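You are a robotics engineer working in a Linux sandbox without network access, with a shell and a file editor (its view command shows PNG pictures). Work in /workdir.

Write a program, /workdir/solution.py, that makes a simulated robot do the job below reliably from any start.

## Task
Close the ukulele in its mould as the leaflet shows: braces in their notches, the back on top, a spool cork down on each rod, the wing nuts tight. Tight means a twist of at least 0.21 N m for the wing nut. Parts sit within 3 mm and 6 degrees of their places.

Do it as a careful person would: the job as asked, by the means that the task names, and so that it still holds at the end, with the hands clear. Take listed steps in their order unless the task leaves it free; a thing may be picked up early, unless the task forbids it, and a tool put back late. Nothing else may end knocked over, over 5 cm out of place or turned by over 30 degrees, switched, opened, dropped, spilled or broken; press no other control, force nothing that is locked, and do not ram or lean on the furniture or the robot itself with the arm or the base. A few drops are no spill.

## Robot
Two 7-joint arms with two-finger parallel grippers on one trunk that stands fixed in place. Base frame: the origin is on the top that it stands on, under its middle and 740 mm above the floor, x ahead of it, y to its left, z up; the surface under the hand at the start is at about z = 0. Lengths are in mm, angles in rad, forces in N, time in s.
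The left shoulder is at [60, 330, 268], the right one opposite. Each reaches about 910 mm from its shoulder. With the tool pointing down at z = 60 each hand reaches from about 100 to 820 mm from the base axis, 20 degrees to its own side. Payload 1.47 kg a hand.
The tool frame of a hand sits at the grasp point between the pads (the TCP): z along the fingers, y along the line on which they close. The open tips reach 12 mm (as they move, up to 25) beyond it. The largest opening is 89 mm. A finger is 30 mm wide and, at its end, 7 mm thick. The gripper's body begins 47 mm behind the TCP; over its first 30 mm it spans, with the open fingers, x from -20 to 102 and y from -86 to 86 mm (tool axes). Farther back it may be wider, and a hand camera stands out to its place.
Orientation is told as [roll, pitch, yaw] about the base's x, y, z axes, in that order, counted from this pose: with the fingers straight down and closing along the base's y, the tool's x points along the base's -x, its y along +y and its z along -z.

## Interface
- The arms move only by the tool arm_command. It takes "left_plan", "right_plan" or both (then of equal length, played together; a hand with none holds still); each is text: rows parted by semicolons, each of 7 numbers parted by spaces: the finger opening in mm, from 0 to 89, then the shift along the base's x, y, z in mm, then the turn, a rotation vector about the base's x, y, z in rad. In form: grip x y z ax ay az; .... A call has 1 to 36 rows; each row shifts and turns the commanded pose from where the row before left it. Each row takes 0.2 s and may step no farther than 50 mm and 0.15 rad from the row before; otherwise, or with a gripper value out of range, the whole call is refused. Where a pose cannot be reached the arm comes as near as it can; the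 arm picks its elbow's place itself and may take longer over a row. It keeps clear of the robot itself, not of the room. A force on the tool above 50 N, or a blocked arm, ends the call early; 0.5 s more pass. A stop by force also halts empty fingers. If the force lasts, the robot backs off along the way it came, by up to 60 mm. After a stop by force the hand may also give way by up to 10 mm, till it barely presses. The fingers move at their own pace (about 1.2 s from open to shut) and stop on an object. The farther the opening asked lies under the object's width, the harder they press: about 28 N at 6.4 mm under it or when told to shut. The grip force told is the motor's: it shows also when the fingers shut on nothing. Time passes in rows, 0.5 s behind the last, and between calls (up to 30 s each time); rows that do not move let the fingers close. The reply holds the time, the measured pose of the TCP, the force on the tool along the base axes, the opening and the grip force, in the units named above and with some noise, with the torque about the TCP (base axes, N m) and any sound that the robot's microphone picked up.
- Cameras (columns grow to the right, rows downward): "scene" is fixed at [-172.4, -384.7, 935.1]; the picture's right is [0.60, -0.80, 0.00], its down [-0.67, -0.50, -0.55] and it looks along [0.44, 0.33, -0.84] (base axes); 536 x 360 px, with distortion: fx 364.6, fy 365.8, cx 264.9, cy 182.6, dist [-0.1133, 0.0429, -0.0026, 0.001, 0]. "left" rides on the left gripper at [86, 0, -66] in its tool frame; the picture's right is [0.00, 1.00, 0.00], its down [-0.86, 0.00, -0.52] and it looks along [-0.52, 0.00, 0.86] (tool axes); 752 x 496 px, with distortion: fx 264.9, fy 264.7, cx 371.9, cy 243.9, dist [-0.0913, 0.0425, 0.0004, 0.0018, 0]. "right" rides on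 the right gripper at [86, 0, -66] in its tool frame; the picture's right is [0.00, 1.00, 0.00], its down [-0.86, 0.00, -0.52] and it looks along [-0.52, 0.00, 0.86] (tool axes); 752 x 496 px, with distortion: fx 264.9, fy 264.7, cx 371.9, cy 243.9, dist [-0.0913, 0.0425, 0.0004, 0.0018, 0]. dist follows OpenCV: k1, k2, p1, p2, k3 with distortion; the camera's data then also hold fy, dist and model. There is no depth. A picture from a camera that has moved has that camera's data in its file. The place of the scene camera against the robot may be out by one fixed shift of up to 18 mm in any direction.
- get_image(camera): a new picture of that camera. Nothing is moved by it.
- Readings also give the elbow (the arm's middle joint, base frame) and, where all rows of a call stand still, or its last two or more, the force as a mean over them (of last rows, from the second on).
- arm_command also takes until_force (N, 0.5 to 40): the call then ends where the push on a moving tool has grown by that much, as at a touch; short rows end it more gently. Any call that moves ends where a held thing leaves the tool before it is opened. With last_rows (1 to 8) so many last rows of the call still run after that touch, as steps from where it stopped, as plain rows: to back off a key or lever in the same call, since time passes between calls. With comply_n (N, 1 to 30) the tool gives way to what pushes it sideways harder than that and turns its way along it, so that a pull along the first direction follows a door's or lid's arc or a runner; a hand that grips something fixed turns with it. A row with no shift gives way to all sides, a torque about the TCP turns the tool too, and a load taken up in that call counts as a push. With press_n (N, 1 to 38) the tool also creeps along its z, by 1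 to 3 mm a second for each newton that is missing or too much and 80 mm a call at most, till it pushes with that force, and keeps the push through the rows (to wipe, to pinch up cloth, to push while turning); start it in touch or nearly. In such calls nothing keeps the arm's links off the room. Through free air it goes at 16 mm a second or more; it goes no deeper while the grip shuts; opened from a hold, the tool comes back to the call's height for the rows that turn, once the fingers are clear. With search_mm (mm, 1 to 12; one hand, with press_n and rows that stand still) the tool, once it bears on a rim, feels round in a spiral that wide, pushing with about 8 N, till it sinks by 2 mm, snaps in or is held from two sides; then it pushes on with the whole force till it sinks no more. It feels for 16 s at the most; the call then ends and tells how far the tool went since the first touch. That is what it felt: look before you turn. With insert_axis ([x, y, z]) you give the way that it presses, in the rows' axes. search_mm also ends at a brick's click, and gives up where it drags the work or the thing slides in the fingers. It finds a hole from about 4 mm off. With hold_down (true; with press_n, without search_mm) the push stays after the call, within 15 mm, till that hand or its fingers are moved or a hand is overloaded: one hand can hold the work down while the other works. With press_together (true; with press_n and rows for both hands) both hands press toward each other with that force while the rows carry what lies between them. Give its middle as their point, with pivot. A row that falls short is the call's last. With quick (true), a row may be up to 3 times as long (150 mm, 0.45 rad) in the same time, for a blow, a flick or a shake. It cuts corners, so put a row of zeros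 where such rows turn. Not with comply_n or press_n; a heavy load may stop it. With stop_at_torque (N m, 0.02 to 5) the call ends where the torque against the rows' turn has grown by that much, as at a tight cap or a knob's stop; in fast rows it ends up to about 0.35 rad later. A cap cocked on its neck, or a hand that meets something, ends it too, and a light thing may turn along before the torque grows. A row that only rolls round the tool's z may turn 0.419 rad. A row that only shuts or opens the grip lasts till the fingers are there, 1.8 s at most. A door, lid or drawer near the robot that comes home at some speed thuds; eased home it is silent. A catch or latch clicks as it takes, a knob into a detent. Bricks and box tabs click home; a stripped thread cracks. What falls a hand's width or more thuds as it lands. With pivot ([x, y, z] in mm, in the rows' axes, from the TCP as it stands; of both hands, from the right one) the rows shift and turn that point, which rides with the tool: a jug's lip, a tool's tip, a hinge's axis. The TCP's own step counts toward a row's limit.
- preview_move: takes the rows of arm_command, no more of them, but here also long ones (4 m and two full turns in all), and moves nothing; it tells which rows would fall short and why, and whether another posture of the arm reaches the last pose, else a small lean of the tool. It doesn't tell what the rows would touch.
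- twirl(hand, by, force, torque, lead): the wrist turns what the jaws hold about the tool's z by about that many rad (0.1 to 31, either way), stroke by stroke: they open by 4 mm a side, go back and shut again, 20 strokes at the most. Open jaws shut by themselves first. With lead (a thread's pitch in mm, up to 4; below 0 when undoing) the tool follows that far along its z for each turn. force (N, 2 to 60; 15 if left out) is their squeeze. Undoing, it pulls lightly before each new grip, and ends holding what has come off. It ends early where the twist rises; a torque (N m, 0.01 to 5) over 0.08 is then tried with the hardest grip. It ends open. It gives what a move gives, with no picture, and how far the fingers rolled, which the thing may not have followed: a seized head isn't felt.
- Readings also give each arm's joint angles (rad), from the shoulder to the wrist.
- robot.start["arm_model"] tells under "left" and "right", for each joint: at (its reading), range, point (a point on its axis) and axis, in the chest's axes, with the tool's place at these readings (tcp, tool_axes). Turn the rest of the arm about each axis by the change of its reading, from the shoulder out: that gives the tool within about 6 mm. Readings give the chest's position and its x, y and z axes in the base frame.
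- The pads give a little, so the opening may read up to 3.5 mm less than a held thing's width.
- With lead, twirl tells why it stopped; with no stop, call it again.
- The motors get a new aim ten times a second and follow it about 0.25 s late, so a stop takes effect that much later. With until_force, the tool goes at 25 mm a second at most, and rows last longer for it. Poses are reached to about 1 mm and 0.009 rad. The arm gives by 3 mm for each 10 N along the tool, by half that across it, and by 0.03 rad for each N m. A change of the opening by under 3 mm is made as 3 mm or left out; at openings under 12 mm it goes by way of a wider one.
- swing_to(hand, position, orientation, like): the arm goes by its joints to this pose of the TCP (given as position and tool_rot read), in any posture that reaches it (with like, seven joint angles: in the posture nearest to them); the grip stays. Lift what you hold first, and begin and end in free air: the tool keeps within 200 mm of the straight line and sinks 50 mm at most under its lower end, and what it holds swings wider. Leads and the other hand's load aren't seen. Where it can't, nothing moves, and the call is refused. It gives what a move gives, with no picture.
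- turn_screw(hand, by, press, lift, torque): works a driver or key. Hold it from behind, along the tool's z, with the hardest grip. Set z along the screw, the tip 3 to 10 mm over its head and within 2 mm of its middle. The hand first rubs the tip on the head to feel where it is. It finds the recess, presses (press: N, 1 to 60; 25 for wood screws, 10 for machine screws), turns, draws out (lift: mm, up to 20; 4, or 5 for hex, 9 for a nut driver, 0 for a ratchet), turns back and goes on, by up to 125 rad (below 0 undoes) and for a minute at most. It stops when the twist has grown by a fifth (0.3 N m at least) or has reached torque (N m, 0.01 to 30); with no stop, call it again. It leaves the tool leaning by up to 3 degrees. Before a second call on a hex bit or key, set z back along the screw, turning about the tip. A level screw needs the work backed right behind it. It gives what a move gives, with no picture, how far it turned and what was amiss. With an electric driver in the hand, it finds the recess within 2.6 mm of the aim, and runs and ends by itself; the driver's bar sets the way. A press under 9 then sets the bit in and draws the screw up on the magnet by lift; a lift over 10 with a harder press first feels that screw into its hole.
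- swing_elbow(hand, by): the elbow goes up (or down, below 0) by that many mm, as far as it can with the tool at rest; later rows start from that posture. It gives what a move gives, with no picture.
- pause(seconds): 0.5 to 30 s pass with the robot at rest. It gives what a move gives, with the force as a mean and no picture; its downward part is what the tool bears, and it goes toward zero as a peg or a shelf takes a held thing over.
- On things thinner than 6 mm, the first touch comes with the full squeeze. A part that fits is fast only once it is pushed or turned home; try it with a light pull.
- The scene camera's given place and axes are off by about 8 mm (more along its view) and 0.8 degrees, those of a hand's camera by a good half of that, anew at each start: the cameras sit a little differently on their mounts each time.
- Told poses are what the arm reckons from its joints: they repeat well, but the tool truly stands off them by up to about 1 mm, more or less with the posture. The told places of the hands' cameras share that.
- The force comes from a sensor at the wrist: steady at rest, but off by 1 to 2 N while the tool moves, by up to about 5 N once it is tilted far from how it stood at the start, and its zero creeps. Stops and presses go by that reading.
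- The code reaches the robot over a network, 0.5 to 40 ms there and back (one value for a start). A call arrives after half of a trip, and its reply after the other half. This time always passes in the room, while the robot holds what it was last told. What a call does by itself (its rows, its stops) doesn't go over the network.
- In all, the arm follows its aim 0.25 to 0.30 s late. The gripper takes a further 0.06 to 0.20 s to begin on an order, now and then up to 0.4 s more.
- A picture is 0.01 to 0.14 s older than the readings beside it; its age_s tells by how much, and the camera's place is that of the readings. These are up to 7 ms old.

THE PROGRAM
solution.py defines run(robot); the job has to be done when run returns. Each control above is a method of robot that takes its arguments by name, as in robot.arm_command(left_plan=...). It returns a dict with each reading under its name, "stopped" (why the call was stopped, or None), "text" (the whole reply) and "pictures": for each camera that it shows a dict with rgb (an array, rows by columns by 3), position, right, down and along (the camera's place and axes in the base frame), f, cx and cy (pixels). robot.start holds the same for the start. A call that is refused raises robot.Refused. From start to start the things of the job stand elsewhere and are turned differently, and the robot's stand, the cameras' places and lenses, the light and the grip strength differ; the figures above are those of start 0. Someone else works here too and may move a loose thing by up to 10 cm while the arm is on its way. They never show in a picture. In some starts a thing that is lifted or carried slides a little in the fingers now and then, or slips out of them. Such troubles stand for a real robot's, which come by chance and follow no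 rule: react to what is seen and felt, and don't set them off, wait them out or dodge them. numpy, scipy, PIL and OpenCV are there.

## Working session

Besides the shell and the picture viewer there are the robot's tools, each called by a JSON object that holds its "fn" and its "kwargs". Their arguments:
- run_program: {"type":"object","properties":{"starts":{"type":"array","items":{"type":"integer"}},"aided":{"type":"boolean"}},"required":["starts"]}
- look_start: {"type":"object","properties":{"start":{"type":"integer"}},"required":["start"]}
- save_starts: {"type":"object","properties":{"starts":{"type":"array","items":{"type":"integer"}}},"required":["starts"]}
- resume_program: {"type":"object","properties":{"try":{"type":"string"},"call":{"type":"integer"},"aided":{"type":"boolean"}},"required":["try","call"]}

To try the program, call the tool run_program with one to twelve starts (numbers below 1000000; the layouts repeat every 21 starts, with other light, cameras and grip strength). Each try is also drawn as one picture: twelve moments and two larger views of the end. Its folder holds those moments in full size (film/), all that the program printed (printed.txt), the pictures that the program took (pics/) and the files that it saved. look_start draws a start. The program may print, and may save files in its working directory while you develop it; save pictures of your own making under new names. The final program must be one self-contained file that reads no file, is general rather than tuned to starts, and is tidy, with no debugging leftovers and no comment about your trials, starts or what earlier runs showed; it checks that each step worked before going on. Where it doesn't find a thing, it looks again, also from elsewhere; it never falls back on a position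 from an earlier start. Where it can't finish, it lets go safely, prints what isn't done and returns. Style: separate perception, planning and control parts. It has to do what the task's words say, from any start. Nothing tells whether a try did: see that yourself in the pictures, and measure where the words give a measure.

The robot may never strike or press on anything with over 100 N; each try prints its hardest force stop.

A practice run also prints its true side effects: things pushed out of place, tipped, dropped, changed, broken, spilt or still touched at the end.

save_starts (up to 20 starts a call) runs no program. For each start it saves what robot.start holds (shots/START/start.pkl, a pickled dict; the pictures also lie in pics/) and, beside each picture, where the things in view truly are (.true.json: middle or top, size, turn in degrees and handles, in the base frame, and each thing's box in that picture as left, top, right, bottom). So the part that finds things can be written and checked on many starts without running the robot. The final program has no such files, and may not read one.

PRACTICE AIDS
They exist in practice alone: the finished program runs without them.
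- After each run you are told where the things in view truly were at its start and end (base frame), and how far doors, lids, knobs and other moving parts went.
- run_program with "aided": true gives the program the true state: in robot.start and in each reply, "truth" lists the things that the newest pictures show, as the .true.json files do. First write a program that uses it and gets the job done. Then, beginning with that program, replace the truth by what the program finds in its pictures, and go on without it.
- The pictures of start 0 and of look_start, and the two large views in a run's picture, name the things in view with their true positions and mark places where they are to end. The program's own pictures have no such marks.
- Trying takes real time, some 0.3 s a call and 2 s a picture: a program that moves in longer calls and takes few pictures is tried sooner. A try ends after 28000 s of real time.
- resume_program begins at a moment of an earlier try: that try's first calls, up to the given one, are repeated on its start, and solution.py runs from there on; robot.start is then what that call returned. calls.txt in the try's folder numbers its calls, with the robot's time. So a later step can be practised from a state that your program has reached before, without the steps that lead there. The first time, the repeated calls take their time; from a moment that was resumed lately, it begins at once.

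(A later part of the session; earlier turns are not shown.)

```bash
cd /workdir; cat src/10_head.py src/20_robot.py src/30_things.py
```

```text
"""Close the ukulele in its mould: braces, back, clamp spools, wing nuts.

Lengths are in mm and angles in rad. A pose is a 4 x 4 matrix in the robot's base frame.
The file has five parts: geometry, models, perception, planning and control.
"""
import itertools
import math
from dataclasses import dataclass, field, replace

import cv2
import numpy as np
from scipy.interpolate import CubicSpline
from scipy.ndimage import gaussian_filter1d
from scipy.sparse.csgraph import dijkstra
from scipy.spatial.transform import Rotation

# ======================================================================================
# Geometry
# ======================================================================================

X, Y, Z = np.eye(3)
POINTING_DOWN = np.diag([-1.0, 1.0, -1.0, 1.0])


def dot(a, b):
    return (a * b).sum(-1)


def norm(v):
    return np.linalg.norm(v, axis=-1)


def unit(v):
    return v / np.maximum(norm(v), 1e-9)[..., None]


def wrap(angle, period=2 * math.pi):
    return (angle + period / 2) % period - period / 2


def spin(axis, angle):
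    """Rotation matrices about one unit axis, for an array of angles."""
    x, y, z = axis
    k = np.array([[0, -z, y], [z, 0, -x], [-y, x, 0.0]])
    angle = np.asarray(angle, float)[..., None, None]
    return np.eye(3) + np.sin(angle) * k + (1 - np.cos(angle)) * (k @ k)


def rotate(R, v):
    return (R @ np.asarray(v, float)[..., None])[..., 0]


def transposed(R):
    return np.swapaxes(R, -1, -2)


def angle_about(axis, a, b):
    """The turn about the axis that brings a toward b."""
    return np.arctan2(dot(np.cross(a, b), axis), dot(a, b) - dot(a, axis) * dot(b, axis))


def triad(a, b):
    """Axes with the first one along a and the second one toward b."""
    a, c = unit(a), unit(np.cross(a, b))
    return np.stack([a, np.cross(c, a), c], -1)


def pose(position=(0, 0, 0), R=np.eye(3)):
    T = np.eye(4)
    T[:3, :3], T[:3, 3] = R, position
    return T


def shift(x=0.0, y=0.0, z=0.0):
    return pose((x, y, z))


def turn(axis, angle):
    return pose(R=spin(axis, angle))


def twist(values):
    """The pose for a shift and a rotation vector."""
    return pose(values[:3], cv2.Rodrigues(np.array(values[3:], float))[0])


def inverse(T):
    return pose(-T[:3, :3].T @ T[:3, 3], T[:3, :3].T)


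def carry(T, points):
    return np.asarray(points, float) @ T[:3, :3].T + T[:3, 3]


def place(T):
    return T[:3, 3]


def heading(T):
    return math.atan2(T[1, 0], T[0, 0])


def difference(A, B):
    """The shift and the rotation vector, in base axes, that lead from pose A to pose B."""
    return place(B) - place(A), Rotation.from_matrix(B[:3, :3] @ A[:3, :3].T).as_rotvec()


def tool_pose(position, yaw=0.0, pitch=0.0, roll=0.0):
    """The tool pointing down, then rolled, pitched (camera upward) and turned."""
    return pose(position) @ turn(Z, yaw) @ turn(Y, pitch) @ turn(X, roll) @ POINTING_DOWN


def circle(radius, z=0.0, count=24):
    a = np.arange(count) * 2 * math.pi / count
    return np.stack([radius * np.cos(a), radius * np.sin(a), np.full(count, float(z))], -1)


def corners(xs, ys, zs):
    return np.array(list(itertools.product(xs, ys, zs)), float)


# ======================================================================================
# Models: the robot
# ======================================================================================

# Balls that cover the right arm with all joints at zero: link, place from the shoulder, radius.
ARM_BALLS = np.array([
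    (0, 0, 0, -250, 62), (0, 0, 0, -205, 56), (0, 0, 0, -160, 52), (0, 0, 0, -110, 52),
    (1, 0, 0, -55, 52), (1, 0, 0, 0, 55), (1, 0, 45, 0, 52),
    (2, 0, 85, 0, 50), (2, 0, 85, 55, 45), (2, 0, 60, 105, 45), (2, 0, 10, 145, 48),
    (3, 0, 0, 200, 48), (3, 20, 0, 250, 48), (3, 52, 0, 293, 50), (3, 52, -40, 293, 48),
    (4, 52, -75, 293, 45), (4, 15, -75, 340, 42), (4, -20, -45, 385, 42), (4, -25, 0, 425, 45),
    (5, -25, 0, 480, 42), (5, -25, -20, 530, 42), (5, -25, -55, 580, 36), (5, -25, -60, 635, 40),
    (6, -25, 0, 635, 42), (6, -65, 0, 635, 42), (6, -101, 0, 635, 44), (6, -101, 0, 690, 40)], float)
FIXED_BALLS = 6
CAMERA_POST = np.array([(0, 0, z, 48) for z in range(20, 120, 30)]
                       + [(0, 0, z, 36) for z in range(140, 900, 35)], float)
CAMERA_IN_TOOL = pose((86, 0, -66), np.array([[0, 1, 0], [-0.856, 0, -0.517], [-0.517, 0, 0.856]]).T)
FULLY_OPEN = 88.0
BLADE = 6.0  # the balls up to this radius are those of the fingers' blades


def finger_reach(opening):
    """How far the finger tips stand beyond the TCP: they swing on parallel links."""
    return 12 + math.sqrt(55 ** 2 - (35.465 - (88.9 - opening) / 2) ** 2) - 42.04


def finger_box(opening, side):
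    """The corners of one finger's blade in the tool frame."""
    tip, inner = finger_reach(opening), opening / 2
    return np.vstack([corners((-15, 15), (inner, inner + 7), (tip,)),
                      corners((-15, 15), (inner, inner + 12), (tip - 42,))]) * (1, side, 1)


def tool_balls(opening):
    """Balls (x, y, z, radius) that cover the gripper and its camera, in the tool frame."""
    tip, inner = finger_reach(opening), opening / 2
    half = [(x, inner + y, tip, 0) for x in (-15, -5, 5, 15) for y in (0, 7)]
    half += [(x, inner + r, tip - back, r) for x in (-11, 0, 11) for back, r in ((11, 4.5), (23, 5.5), (35, 6))]
    half += [(0, inner + 10, tip - 50, 17), (0, inner + 24, tip - 60, 12), (0, inner + 37, tip - 70, 12)]
    half += [(x, y, -57, 14) for x in (-15, 15) for y in (13, 38)]
    half += [(0, 24, -80, 33), (0, 18, -110, 38), (0, 8, -140, 41), (-44, 6, -92, 17), (-44, 6, -112, 17),
             (87, 8, -73, 20), (96, 8, -82, 20)]
    half = np.array(half, float)
    return np.vstack([half, half * (1, -1, 1, 1), [(0, 0, -175, 39), (58, 0, -108, 16)]])


OPEN_TOOL = tool_balls(FULLY_OPEN)


def carry_balls(T, balls):
    return np.c_[carry(T, balls[:, :3]), balls[:, 3]]


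class Arm:
    """Forward and inverse kinematics of one arm, and the balls that cover it."""

    def __init__(self, model, chest, mirrored):
        self.limits = np.array(model['range'])
        self.axes = unit(rotate(chest[:3, :3], model['axis']))
        self.points = carry(chest, model['point'])
        links = self.links(-np.array(model['at']))
        self.tool = links[7] @ chest @ pose(model['tcp'], np.array(model['tool_axes']).T)
        self.axes = rotate(links[1:, :3, :3], self.axes)
        self.points = rotate(links[1:, :3, :3], self.points) + links[1:, :3, 3]
        self.ball_links = ARM_BALLS[:, 0].astype(int)
        self.ball_places = ARM_BALLS[:, 1:4] * (1, -1 if mirrored else 1, 1) + self.points[0]

    def links(self, q):
        """How the foot and the seven links are displaced at the joint angles q."""
        q = np.asarray(q, float)
        T = np.tile(np.eye(4), q.shape[:-1] + (8, 1, 1))
        for j in range(7):
            R = spin(self.axes[j], q[..., j])
            T[..., j + 1, :3, :3], T[..., j + 1, :3, 3] = R, self.points[j] - rotate(R, self.points[j])
            T[..., j + 1, :, :] = T[..., j, :, :] @ T[..., j + 1, :, :]
        return T

    def forward(self, q):
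        return self.links(q)[..., 7, :, :] @ self.tool

    def balls(self, q):
        """The middles of the arm's balls and the tool's pose at the joint angles q."""
        links = self.links(q)
        T = links[..., self.ball_links, :, :]
        return rotate(T[..., :3, :3], self.ball_places) + T[..., :3, 3], links[..., 7, :, :] @ self.tool

    def all_balls(self, q, on_tool):
        middles, T = self.balls(q)
        return np.vstack([np.c_[middles, ARM_BALLS[:, 4]], carry_balls(T, on_tool)])

    def postures(self, T, step=0.04, margin=0.13):
        """All joint angles that reach the pose T, in closed form for each angle of the last joint."""
        ax, pt = self.axes, self.points
        q7 = np.arange(self.limits[6, 0] + margin, self.limits[6, 1] - margin, step)
        last = T @ inverse(self.tool)
        R7 = last[:3, :3]
        R6 = R7 @ spin(ax[6], -q7)
        reach = carry(last, pt[6]) + R6 @ (pt[4] - pt[6]) - pt[0]
        upper, fore = pt[0] - pt[3], pt[4] - pt[3]
        bend = (upper @ upper + fore @ fore - dot(reach, reach)) / (2 * norm(upper) * norm(fore))
        found = []
        with np.errstate(invalid='ignore', divide='ignore'):
            q4 = (angle_about(ax[3], fore, upper) - np.arccos(bend) + 1.0) % (2 * math.pi) - 1.0
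            R4 = spin(ax[3], q4)
            reach0, forearm0, wrist, a = R4 @ fore - upper, R4 @ ax[4], R6 @ ax[5], unit(reach)
            along, slant = dot(unit(reach0), forearm0), dot(a, wrist)
            b = unit(wrist - slant[:, None] * a)
            across = -along * slant / np.sqrt(1 - slant ** 2)
            rest = np.sqrt(1 - along ** 2 - across ** 2)
            for side in (1, -1):
                forearm = along[:, None] * a + across[:, None] * b + side * rest[:, None] * np.cross(a, b)
                R3 = triad(reach, forearm) @ transposed(triad(reach0, forearm0))
                q5 = angle_about(ax[4], ax[5], rotate(transposed(R3 @ R4), wrist))
                q6 = angle_about(ax[5], ax[6], rotate(transposed(R3 @ R4 @ spin(ax[4], q5)), R7 @ ax[6]))
                for lean in (1, -1):
                    q2 = lean * np.arccos(np.clip(dot(R3 @ ax[2], ax[2]), -1, 1))
                    q1 = angle_about(ax[0], spin(ax[1], q2) @ ax[2], R3 @ ax[2])
                    q3 = angle_about(ax[2], ax[1], rotate(transposed(spin(ax[0], q1) @ spin(ax[1], q2)), R3 @ ax[1]))
                    found.append(np.stack([q1, q2, q3, q4, q5, q6, q7], -1))
            q = np.concatenate(found)
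            return q[((q > self.limits[:, 0] + margin) & (q < self.limits[:, 1] - margin)).all(1)]


# ======================================================================================
# Models: the mould and the parts
# ======================================================================================

# Weights on the logarithms of red, green and blue.
WARM = np.array([1.0, 0.0, -1.0])
YELLOW = np.array([-0.7, 2.8, -2.1])
OLIVE = np.array([-1.6, 4.0, -2.4])
RED = np.array([2.0, -2.0, 0.0])
BRIGHT = np.array([0.0, 1.0, 0.0])


@dataclass
class Shape:
    """What a thing shows: convex solids, and closed flat lines (clockwise from above), each with
    the tint in which its inside stands out. Covers are solids that only hide the others."""
    solids: list
    tint: np.ndarray
    lines: list = field(default_factory=list)
    covers: list = field(default_factory=list)


def body_line(outward, z):
    """The ukulele's outline, so far outside its lining; y points to the neck."""
    degrees = [0, 12, 22, 30, 38, 46, 54, 62, 70, 78, 88, 100, 112, 122, 132, 142, 154, 166, 180]
    radii = [116.8, 117.1, 115.6, 109.3, 95.7, 75.6, 59.7, 52.4, 49.2, 48.4, 50.1, 56.7, 72.0, 88.7, 102.7,
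             112.7, 117.1, 117.1, 116.8]
    a = np.arange(-180, 180, 3.0)
    radius = CubicSpline(degrees, radii, bc_type='clamped')(abs(a))
    line = np.stack([radius * np.sin(np.radians(a)), radius * np.cos(np.radians(a)), np.full(len(a), z)], -1)
    return line + outward * np.cross(Z, unit(np.roll(line, -1, 0) - np.roll(line, 1, 0)))


def cylinder(radius, low, high):
    return np.vstack([circle(radius, low), circle(radius, high)])


def wing(side):
    profile = [(6.5, 1.8), (10.7, 3.3), (16.3, 10), (16.3, 15), (12.8, 16.8), (8.8, 15), (5.5, 8.5)]
    return np.array([(side * x, y, z) for x, z in profile for y in (-1.3, 1.3)])


BOARD_TOP, BODY_FLOOR, RIM, ROD_TIP = 14.0, 16.0, 69.5, 97.0
BOARD = corners((-112, 112), (-155, 155), (0, BOARD_TOP))
RODS = np.array([(72.3, 78.3), (-72.3, 78.3), (90.7, -55.3), (-90.7, -55.3), (0, -131.2)])
MOULD_FITTINGS = ([(circle(8) + (*rod, 0), RIM) for rod in RODS] + [(circle(4) + (*rod, 0), ROD_TIP) for rod in RODS]
                  + [(np.array([(-18, a, 0), (-18, b, 0), (18, b, 0), (18, a, 0)]), RIM) for a, b in ((100, 116), (-116, -106))])
MOULD = Shape([BOARD], WARM,
              [(body_line(0, RIM), BRIGHT), (circle(22, 16)[::-1] + (0, 41, 0), -BRIGHT)],
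              [np.vstack([body_line(3, BOARD_TOP), body_line(3, RIM)])])


@dataclass(eq=False)
class Kind:
    """A kind of part. Its colour is given against the mat's, as ranges of warmth, green and light.
    Its rests are the poses in which it can lie on a flat top, the upright one first, each with
    how much better it has to fit a picture than the others to be believed."""
    name: str
    shape: Shape
    colour: tuple
    rests: list
    doubts: tuple = (0,)
    count: int = 1

    @property
    def points(self):
        return np.vstack(self.shape.solids + self.shape.covers + [line for line, _ in self.shape.lines])

    @property
    def length(self):
        return np.ptp(self.points[:, 0])


def brace(name, length):
    face = np.array([(-1, -1), (-1, 1), (1, 1), (1, -1)]) * (length / 2, 1)
    faces = [carry(turn(X, k * math.pi / 2), np.c_[face * (1, wide), np.full(4, high)])
             for k, (wide, high) in enumerate([(3.5, 6.5), (6.5, 3.5)] * 2)]
    shape = Shape([corners((-length / 2, length / 2), (-3.5, 3.5), (-6.5, 6.5))], OLIVE, [(f, BRIGHT) for f in faces])
    return Kind(name, shape, ((0.4, 0.9), (0.0, 0.13), (0.36, 2)),
                [shift(z=6.5), shift(z=3.5) @ turn(X, math.pi / 2)], (0, 0.03))


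HANDLE = corners((-11, 11), (-33.5, 16.5), (2.5, 27))
BRACES = [brace('long brace', 149), brace('middle brace', 113), brace('short brace', 87)]
BACK = Kind('back', Shape([], WARM, [(body_line(4, 2.5), RED)], [HANDLE]),
            ((0.6, 1.5), (-0.3, -0.06), (-1, 0.5)), [shift()])
SPOOL = Kind('spool', Shape([cylinder(18.5, -9, 9)], WARM, [(circle(3.6, 9)[::-1], -BRIGHT), (circle(3.6, -9), -BRIGHT)]),
             ((0.78, 1.4), (-0.05, 0.11), (-0.7, 0.7)),
             [shift(z=9), shift(z=18.5) @ turn(X, math.pi / 2)], (0, 0.1), 5)
NUT = Kind('wing nut', Shape([cylinder(6.5, 0, 8.3), wing(1), wing(-1)], (WARM + YELLOW) / 2),
           ((0.55, 2), (0.11, 0.6), (-1, 2)), [shift(), shift(0, 8.5, 6.5) @ turn(X, math.pi / 2)], (0.03, 0), 5)
BRACE_REST = Kind('brace rest', Shape([corners((-207.5, 207.5), (-13, 13), (0, 4))], WARM, [],
                                      [corners((-190, 190), (-10.5, 10.5), (4, 8))]),
                  ((0.7, 1.4), (-0.06, 0.1), (-0.3, 0.7)), [shift()])


@dataclass(eq=False)
class Part:
    """A part that was seen: where, in which of its rests, and how surely (0 to 1)."""
    kind: Kind
    pose: np.ndarray
    rest: int = 0
    belief: float = 0.0

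    @property
    def points(self):
        return carry(self.pose, self.kind.points)

    @property
    def spot(self):
        """The frame on the top under it, with x along the part's own x."""
        return self.pose @ inverse(self.kind.rests[self.rest])


@dataclass(eq=False)
class Seat:
    """Where a part belongs, in the mould's frame; the turns that it may have there; and how far
    above that place it begins to enter."""
    kind: Kind
    pose: np.ndarray
    yaws: np.ndarray
    entry: float
    part: Part = None


def seats_by_step():
    any_yaw = np.radians(range(0, 360, 30))
    return [[Seat(kind, shift(0, y, 63.5), np.radians((0, 180)), 13) for kind, y in zip(BRACES, (-59.7, 74.6, 21.6))],
            [Seat(BACK, shift(z=70.3), np.zeros(1), 27)],
            [Seat(SPOOL, shift(*rod, 82), any_yaw, 24) for rod in RODS],
            [Seat(NUT, shift(*rod, 96), any_yaw, 1) for rod in RODS]]
```

```bash
cd /workdir; cat src/35_grid.py src/40_picture.py src/50_find.py
```

```text
class Grid:
    """A regular grid over a rectangle of the bench."""

    def __init__(self, low, high, step):
        self.low, self.step = np.array(low, float), step
        xs, ys = (np.arange(a, b + step / 2, step) for a, b in zip(low, high))
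        self.xy = np.stack(np.meshgrid(xs, ys, indexing='ij'), -1)
        self.shape = self.xy.shape[:2]

    def at(self, z):
        return np.dstack([self.xy, np.broadcast_to(z, self.shape)])

    def cell(self, points):
        index = np.rint((np.asarray(points)[..., :2] - self.low) / self.step).astype(int)
        return index[..., 0].clip(0, self.shape[0] - 1), index[..., 1].clip(0, self.shape[1] - 1)


# ======================================================================================
# Perception: pictures, and fitting shapes to them
# ======================================================================================

MAT = ((-0.14, 0.11), (-0.05, 0.05), (-0.9, 0.7))


def told_pose(data):
    axes = Rotation.from_matrix(np.array([data['right'], data['down'], data['along']]).T)
    return pose(data['position'], axes.as_matrix())


@dataclass
class Camera:
    """What is told and what has been learnt about one hand's camera."""
    mount: np.ndarray
    correction: np.ndarray = field(default_factory=lambda: np.eye(4))
    mat_colour: np.ndarray = field(default_factory=lambda: np.zeros(3))


class Picture:
    """One picture of a hand's camera, with what the robot itself hides in it."""

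    def __init__(self, data, camera, opening, robot_balls):
        self.camera = camera
        self.told_pose = told_pose(data)
        self.focus = np.array([data['f'], data.get('fy', data['f'])])
        self.middle = np.array([data['cx'], data['cy']])
        self.distortion = data.get('dist', np.zeros(5))
        self.rgb, self.opening, self.robot_balls = data['rgb'], opening, robot_balls
        self.develop()

    def develop(self):
        """Works out what shows, where the mat is, and the colours against the mat's near them."""
        self.clear = self.not_hidden()
        log = np.log(cv2.GaussianBlur(self.rgb.astype(np.float32), (0, 0), 0.6) + 12)
        log -= self.camera.mat_colour.astype(np.float32)
        mat = (likeness_to(MAT, cv2.GaussianBlur(log, (0, 0), 0.7)) > 0.5) & (self.clear > 0)
        _, labels, stats, _ = cv2.connectedComponentsWithStats(
            cv2.morphologyEx(mat.astype(np.uint8), cv2.MORPH_OPEN, np.ones((2, 2), np.uint8)), connectivity=4)
        self.mat = (mat & (labels > 0) & (stats[:, cv2.CC_STAT_AREA] > 250)[labels]).astype(np.uint8)
        light, share = (cv2.resize(cv2.GaussianBlur(a[::4, ::4].astype(np.float32), (0, 0), 7), log.shape[1::-1])
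                        for a in (log[..., 1] * self.mat, self.mat))
        self.log = log - (light / (share + 0.02))[..., None]

    @property
    def pose(self):
        return self.told_pose @ self.camera.correction

    def pixels(self, points):
        """Where points of the camera's frame show; far outside the picture if they can't."""
        k1, k2, p1, p2, k3 = self.distortion
        n = points[..., :2] / np.maximum(points[..., 2:], 1.0)
        r2 = dot(n, n)[..., None]
        n, r2 = n * np.sqrt(np.minimum(1, 4 / (r2 + 1e-9))), np.minimum(r2, 4)
        skew = np.array([p2, p1])
        n = n * (1 + r2 * (k1 + r2 * (k2 + r2 * k3)) + 2 * dot(n, skew)[..., None]) + r2 * skew
        return self.middle + self.focus * n

    def project(self, points):
        return self.pixels(carry(inverse(self.pose), points))

    def not_hidden(self):
        clear, opening = np.ones(self.rgb.shape[:2], np.uint8), self.opening
        clear[int(self.middle[1] + 0.76 * self.focus[1]):] = 0
        tip, from_tool = finger_reach(opening), inverse(self.camera.mount @ self.camera.correction)
        for side in (1, -1):
            link = np.vstack([corners((-17, 17), (opening / 2 - 2, opening / 2 + 16), (tip - 36,)),
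                              corners((-17, 17), (10, opening / 2 + 50), (tip - 72,))]) * (1, side, 1)
            for solid in (finger_box(opening, side), link):
                paint(clear, self.pixels(carry(from_tool, solid)), 0)
        for ball in self.robot_balls:
            middle = carry(inverse(self.pose), ball[:3])
            if middle[2] > ball[3]:
                paint(clear, self.pixels(middle + circle(ball[3] + 4) @ triad(middle, X)[:, ::-1].T), 0)
        return cv2.erode(clear, np.ones((5, 5), np.uint8), borderValue=0)

    def sample(self, image, pixels, outside=cv2.BORDER_REPLICATE):
        pixels = np.asarray(pixels, np.float32)
        values = cv2.remap(image, pixels if pixels.ndim == 3 else pixels[None], None, cv2.INTER_LINEAR,
                           borderMode=outside)
        return values if pixels.ndim == 3 else values[0]

    def shows(self, pixels):
        return self.sample(self.clear, pixels, cv2.BORDER_CONSTANT) > 0

    def likeness(self, colour, points):
        """How well the picture fits a colour at some points, and whether it shows them."""
        pixels = self.project(points)
        seen = self.shows(pixels)
        return (likeness_to(colour, self.sample(self.log, pixels)) * seen).astype(np.float32), seen


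def likeness_to(colour, log, softness=(0.16, 0.04, 0.16)):
    red, green, blue = np.moveaxis(log, -1, 0)
    likeness = 1.0
    for value, (low, high), soft in zip((red - blue, green - (red + blue) / 2, green), colour, softness):
        likeness = likeness * np.clip(0.5 + np.minimum(value - low, high - value) / soft, 0, 1)
    return likeness


def paint(image, pixels, value):
    """Fills the convex hull of some pixels."""
    cv2.fillConvexPoly(image, cv2.convexHull(np.rint(pixels * 16).astype(np.int32)), value, shift=4)


def within(hull, pixels):
    """Whether pixels lie in a convex polygon."""
    sides, offsets = np.roll(hull, -1, 0) - hull, pixels[:, None] - hull
    return (sides[:, 0] * offsets[..., 1] - sides[:, 1] * offsets[..., 0] >= 0).all(1)


def edge_points(shape, picture, T, spacing=2.5):
    """Points on the edges that a shape shows, at pose T in the camera's frame.

    Gives their places on the shape, their pixels, the outward directions there, and their tints."""
    def pixels_of(points):
        return picture.pixels(carry(T, points))

    rings = []
    for solid in shape.solids + shape.covers:
        points = carry(T, solid)
        flat = 100 * points[:, :2] / np.maximum(points[:, 2:], 1.0)
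        rings.append(solid[cv2.convexHull(flat.astype(np.float32), returnPoints=False)[:, 0]])
    up = (picture.pose @ T)[2, :3]
    lines = [(line, tint) for line, tint in shape.lines if unit(np.cross(np.roll(line, -1, 0), line).sum(0)) @ up > 0.7]
    found = []
    for i, (ring, tint) in enumerate([(ring, shape.tint) for ring in rings[:len(shape.solids)]] + lines):
        ring = np.vstack([ring, ring[:1]])
        run = np.r_[0, np.cumsum(norm(np.diff(pixels_of(ring), axis=0)) + 1e-6)]
        at = np.linspace(0, run[-1], int(np.clip(run[-1] / spacing, 8, 200)), endpoint=False) + 0.5
        points, before, after = (np.stack([np.interp(at + d, run, ring[:, k], period=run[-1]) for k in range(3)], -1)
                                 for d in (0, -1, 1))
        pixels, along = pixels_of(points), unit(pixels_of(after) - pixels_of(before))
        outward = along[:, ::-1] * (1, -1)
        keep = picture.shows(pixels)
        for j, other in enumerate(rings):
            if i < len(shape.solids) and j != i:
                keep &= ~within(pixels_of(other), pixels + outward)
        found.append((points[keep], pixels[keep], outward[keep], np.tile(tint, (keep.sum(), 1))))
    return [np.concatenate(column) for column in zip(*found)]


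def edge_offsets(picture, pixels, outward, tints, reach):
    """How far outward of each pixel the tint falls off, and how steeply."""
    steps = np.arange(-reach - 2, reach + 2.1, 0.5)
    line = pixels[:, None] + outward[:, None] * steps[:, None]
    along = (outward[:, ::-1] * (1, -1))[:, None]
    profile = sum(dot(picture.sample(picture.log, line + k * along), tints[:, None]) for k in (-1, 0, 1)) / 3
    fall = -2 * gaussian_filter1d(profile, 1.2, order=1, mode='nearest')
    inner = fall[:, 1:-1]
    peaks = (inner >= fall[:, :-2]) & (inner > fall[:, 2:]) & picture.shows(line)[:, 1:-1] & (abs(steps[1:-1]) <= reach)
    merit = peaks * np.sqrt(inner.clip(0)) / (1 + (steps[1:-1] / reach) ** 2)
    rows, best = np.arange(len(pixels)), merit.argmax(1) + 1
    a, b, c = fall[rows, best - 1], fall[rows, best], fall[rows, best + 1]
    return steps[best] + 0.25 * (c - a) / np.maximum(2 * b - a - c, 1e-6), b * (merit.max(1) > 0)


def agreement(shape, picture, T):
    """The share of a shape's edges, at pose T, that the picture bears out; 0 if it shows too few."""
    _, pixels, outward, tints = edge_points(shape, picture, inverse(picture.pose) @ T)
    if len(pixels) < 12:
        return 0.0
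    offset, steepness = edge_offsets(picture, pixels, outward, tints, 2)
    return float(np.mean(np.clip(steepness / 0.08, 0, 1) * np.clip(1.75 - abs(offset), 0, 1)))


def fit(shape, pictures, locate, spread, reaches, start=None):
    """Finds the values for which the shape's edges lie on those in the pictures.

    locate(values, picture) is the shape's pose in that camera's frame; the values are expected
    around zero with the given spread. Blur may move all edges a little outward or inward."""
    spread = np.array(spread, float)
    values = np.zeros(len(spread)) if start is None else start
    for reach in reaches:
        slopes, misses, weights = [], [], []
        for picture in pictures:
            points, pixels, outward, tints = edge_points(shape, picture, locate(values, picture))
            if len(points) < 4:
                continue
            offset, steepness = edge_offsets(picture, pixels, outward, tints, reach)
            moved = [picture.pixels(carry(locate(values + step, picture), points)) for step in np.diag(spread) / 100]
            slopes.append(np.c_[100 * dot(np.array(moved) - pixels, outward).T, np.full(len(points), 0.3)])
            misses.append(offset)
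            weights.append(np.clip((steepness - 0.02) / 0.08, 0, 1))
        if not slopes:
            break
        J, miss, weight = np.vstack(slopes), np.concatenate(misses), np.concatenate(weights)
        step = np.zeros(len(spread) + 1)
        for _ in range(5):
            w = 2 * weight / (1 + ((miss - J @ step) / (0.4 * reach)) ** 2) ** 2
            step = np.linalg.solve(J.T @ (J * w[:, None]) + np.eye(len(step)),
                                   J.T @ (w * miss) - np.r_[values / spread, 0])
        values = values + step[:-1] * spread
    return values


# ======================================================================================
# Perception: the mould and the parts
# ======================================================================================

BOARD_COLOUR = ((0.55, 1.5), (-0.3, 0.15), (-2, 1))


def learn_mat_colour(camera, pictures):
    """The mat is the bluest colour that fills much of the pictures."""
    log = np.log(np.concatenate([cv2.blur(p.rgb, (4, 4))[::4, ::4][p.clear[::4, ::4] > 0] for p in pictures]) + 12.0)
    blue = log[:, 2] - log[:, 0]
    counts, bins = np.histogram(blue, np.arange(-0.5, 1, 0.01))
    counts = gaussian_filter1d(counts / len(blue), 2)
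    peaks = np.flatnonzero((counts > 0.005) & (counts >= np.maximum(np.roll(counts, 1), np.roll(counts, -1))))
    camera.mat_colour = np.median(log[abs(blue - bins[peaks[-1]]) < 0.04], 0)
    for picture in pictures:
        picture.develop()


def peaks_of(score, least, apart, most):
    """The cells of the highest local maxima."""
    tops = np.argwhere((score > least) & (score >= cv2.dilate(score, np.ones((apart, apart), np.uint8))))
    kept = []
    for cell in tops[np.argsort(-score[tuple(tops.T)])][:200]:
        if len(kept) < most and all(abs(cell - other).max() > apart / 2 for other in kept):
            kept.append(cell)
    return [tuple(cell) for cell in kept]


def outline_matches(likeness, seen, grid, outline, yaws, rim, least, most):
    """Places where an outline, filled, covers the colour while a rim around it doesn't.

    Gives (score, spot) pairs; a perfect match scores 1."""
    reach = int((norm(outline).max() + rim) / grid.step) + 2
    margin = 2 * int(rim / grid.step) + 1
    best, best_yaw = np.zeros(grid.shape, np.float32), np.zeros(grid.shape)
    for yaw in yaws:
        inside = np.zeros((2 * reach + 1,) * 2, np.uint8)
        corners_at = carry(turn(Z, yaw), outline)[:, 1::-1] / grid.step + reach
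        cv2.fillPoly(inside, [np.rint(corners_at * 16).astype(np.int32)], 1, shift=4)
        around = cv2.dilate(inside, cv2.getStructuringElement(cv2.MORPH_ELLIPSE, (margin, margin))) - inside
        kernel = (inside / inside.sum() - around / around.sum()).astype(np.float32)
        score = cv2.filter2D(likeness + np.float32(0.3) * ~seen, -1, kernel, borderType=cv2.BORDER_REPLICATE)
        best_yaw[score > best], best = yaw, np.maximum(best, score)
    return [(best[cell], shift(*grid.xy[cell]) @ turn(Z, best_yaw[cell]))
            for cell in peaks_of(best, least, 2 * int(12 / grid.step) + 1, most)]


def around(xy, radius, step):
    return Grid(np.array(xy[:2]) - radius, np.array(xy[:2]) + radius, step)


def find_mould(pictures):
    """The mould's pose, roughly, or None."""
    outline = np.array([(-112, -155, 0), (-112, 155, 0), (112, 155, 0), (112, -155, 0)], float)
    best, least = None, 0.5
    for picture in pictures:
        grid = around(place(picture.pose), 600, 5)
        likeness, seen = picture.likeness(BOARD_COLOUR, grid.at(BOARD_TOP))
        for _, spot in outline_matches(likeness, seen, grid, outline, np.radians(range(0, 180, 5)), 25, 0.35, 2):
            for guess in (spot, spot @ turn(Z, math.pi)):
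                T = guess @ twist(fit(MOULD, [picture], lambda v, p: inverse(p.pose) @ guess @ twist(v),
                                      (15, 15, 8, 0.01, 0.01, 0.1), (14, 10, 6, 4, 2, 2)))
                belief = agreement(Shape([], WARM, MOULD.lines), picture, T)
                if belief > least:
                    best, least = shift(*place(T)[:2]) @ turn(Z, heading(T)), belief
    return best


def calibrate(camera, pictures, mould):
    """Fits a camera's place on its hand and the mould's pose, as that hand reckons it, together."""
    def mould_at(v):
        return mould @ shift(v[0], v[1]) @ turn(Z, v[2])

    values = fit(MOULD, pictures, lambda v, p: inverse(p.told_pose @ twist(v[3:])) @ mould_at(v),
                 (6, 6, 0.03, 3, 3, 5, 0.007, 0.007, 0.007), (14, 10, 6, 4, 3, 2, 2))
    camera.correction = twist(values[3:])
    for picture in pictures:
        picture.develop()
    return mould_at(values)


class Floor:
    """The mat and the flat tops on it, each a convex outline with its height."""

    def __init__(self, tops=()):
        self.tops = [(convex_outline(points)[:, :2], height) for points, height in tops]

    def height(self, points):
        height = np.zeros(len(points))
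        for outline, top in self.tops:
            height[within(outline, points[:, :2])] = top
        return height

    def spot(self, kind, near):
        """The frame under a part that has settled about there; a brace may lean from one top to another."""
        level = shift(*place(near)[:2]) @ turn(Z, heading(near))
        run = np.linspace(0.5, kind.length / 2 if kind in BRACES else 1, 40)
        behind, ahead = (self.height(carry(level, side * run[:, None] * X)) for side in (-1, 1))
        slopes = (ahead - behind[:, None]) / (run + run[:, None])
        middles = behind[:, None] + slopes * run[:, None]
        return level @ shift(z=middles.max()) @ turn(Y, -math.atan(slopes.flat[middles.argmax()]))


def refine(part, pictures, floor, reaches=(8, 5, 3, 2, 2)):
    """Moves a lying part to where the pictures show it."""
    kind, rest = part.kind, part.kind.rests[part.rest]
    spread = (8, 8, 0.5, 0.04, 0.015, 0.2) if kind in BRACES else (8, 8, 0.4, 0.01, 0.01, 0.3)
    for stage in (reaches[:-2], reaches[-2:]):
        spot = floor.spot(kind, part.spot)
        values = fit(kind.shape, pictures, lambda v, p: inverse(p.pose) @ spot @ twist(v) @ rest, spread, stage)
        part.pose = spot @ twist(values) @ rest
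    part.belief = np.mean([agreement(kind.shape, picture, part.pose) for picture in pictures]) - kind.doubts[part.rest]
    return part


def seen_from_above(pictures, colour, points):
    """How well the pictures fit a colour at some points, and whether any shows them; steep views count most."""
    total = weights = 0.0
    for picture in pictures:
        likeness, seen = picture.likeness(colour, points)
        weight = seen * unit(place(picture.pose) - points)[..., 2] ** 12
        total, weights = total + weight * likeness, weights + weight
    return (total / np.maximum(weights, 1e-9)).astype(np.float32), weights > 0


def best_views(pictures, points, count):
    """The nearest and steepest pictures that show the points, taken from different places."""
    def merit(picture):
        sight = place(picture.pose) - points.mean(0)
        return picture.shows(picture.project(points)).mean() ** 3 * unit(sight)[2] ** 3 / norm(sight)

    views = []
    for picture in sorted((picture for picture in pictures if merit(picture) > 0), key=merit, reverse=True):
        if all(norm(place(picture.pose) - place(view.pose)) > 40 for view in views):
            views.append(picture)
    return views[:count]


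def brace_at(spot, pictures, height):
    """The kind of brace whose length fits a pale bar best, its spot, and a score."""
    run, matches = np.arange(-170.0, 171.0), []
    lines = [spot @ turn(Z, yaw) @ shift(0, side) for yaw in np.radians((-3, -1.5, 0, 1.5, 3)) for side in (-1.5, 0, 1.5)]
    (pale, shown), (left, _), (right, _) = (
        seen_from_above(pictures, BRACES[0].colour, np.array([carry(line, run[:, None] * X + (0, side, height))
                                                              for line in lines])) for side in (0, 9, -9))
    profiles = np.where(shown, np.clip(3 * (pale - np.minimum(left, right)) - 1, -1, 1), -0.3)
    for (line, profile), kind in itertools.product(zip(lines, profiles), BRACES):
        scores = np.convolve(profile, np.ones(int(kind.length)), 'same') * (abs(run) < kind.length / 2)
        matches.append((kind, line @ shift(run[scores.argmax()]), scores.max()))
    return max(matches, key=lambda match: match[2])


def guesses_in(pictures, kind, grid, level, allowed):
    """For each likely place of such a part on a top of that level, its score and the ways it may lie there."""
    def matches(height, outline, yaws, rim, least):
        likeness, seen = seen_from_above(pictures, kind.colour, grid.at(level + height))
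        return [(min(1, score / least / 2), spot) for score, spot in
                outline_matches(likeness, seen, grid, outline, np.radians(yaws), rim, least, 30) if allowed(place(spot))]

    if kind in BRACES:
        bar = convex_outline(corners((-40, 40), (-2.5, 2.5), (0,)))
        bars = [brace_at(spot, pictures, level + 12) for _, spot in matches(12, bar, range(0, 180, 4), 9, 0.25)]
        return [(score / like.length, [Part(like, spot @ rest, i) for i, rest in enumerate(like.rests)])
                for like, spot, score in sorted(bars, key=lambda bar: -bar[2]) if score > 0.5 * like.length]
    if kind is BRACE_REST:
        found, yaws = matches(4, convex_outline(kind.points), range(0, 180, 2), 14, 0.3)[:2], [0]
    elif kind is BACK:
        found, yaws = matches(2, body_line(4, 0), range(0, 360, 6), 16, 0.35)[:2], [0, 180]
    elif kind is SPOOL:
        found, yaws = matches(14, circle(17), [0], 12, 0.4)[:10], range(0, 180, 30)
    else:
        found, yaws = matches(7, circle(14), [0], 12, 0.13)[:10], range(0, 360, 30)
    return [(score, [Part(kind, spot @ turn(Z, math.radians(yaw)) @ rest, i) for i, rest in enumerate(kind.rests)
                     for yaw in (yaws[:1] if kind is SPOOL and not i else yaws)]) for score, spot in found]


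def overlaps(a, b):
    """Whether two findings stand for the same part."""
    if a.kind in BRACES and b.kind in BRACES:
        along, across = abs(carry(inverse(a.spot), place(b.spot))[:2])
        return along < a.kind.length / 2 + 30 and across < 8 and abs(a.spot[:3, 0] @ b.spot[:3, 0]) > 0.97
    return a.kind is b.kind and norm(place(a.pose) - place(b.pose)) < a.kind.length / 2


def find_parts(kind, pictures, grid, floor, allowed, level=0.0):
    """The parts of a kind (of any length, for braces) within a grid, surest first."""
    found = []
    for score, guesses in guesses_in(pictures, kind, grid, level, allowed):
        if any(overlaps(part, guesses[0]) for part in found):
            continue
        views = best_views(pictures, guesses[0].points + level * Z, 4)
        if not views:
            continue
        guesses = sorted((refine(guess, views[:2], floor, (6, 4, 2)) for guess in guesses), key=lambda g: -g.belief)
        views = sorted(views, key=lambda view: -agreement(guesses[0].kind.shape, view, guesses[0].pose))[:3]
        part = max((refine(guess, views, floor, (4, 3, 2, 2)) for guess in guesses[:3]), key=lambda g: g.belief)
        part.belief *= score
        if part.belief > 0.5 and not any(overlaps(other, part) for other in found):
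            found.append(part)
    return sorted(found, key=lambda part: -part.belief)
```

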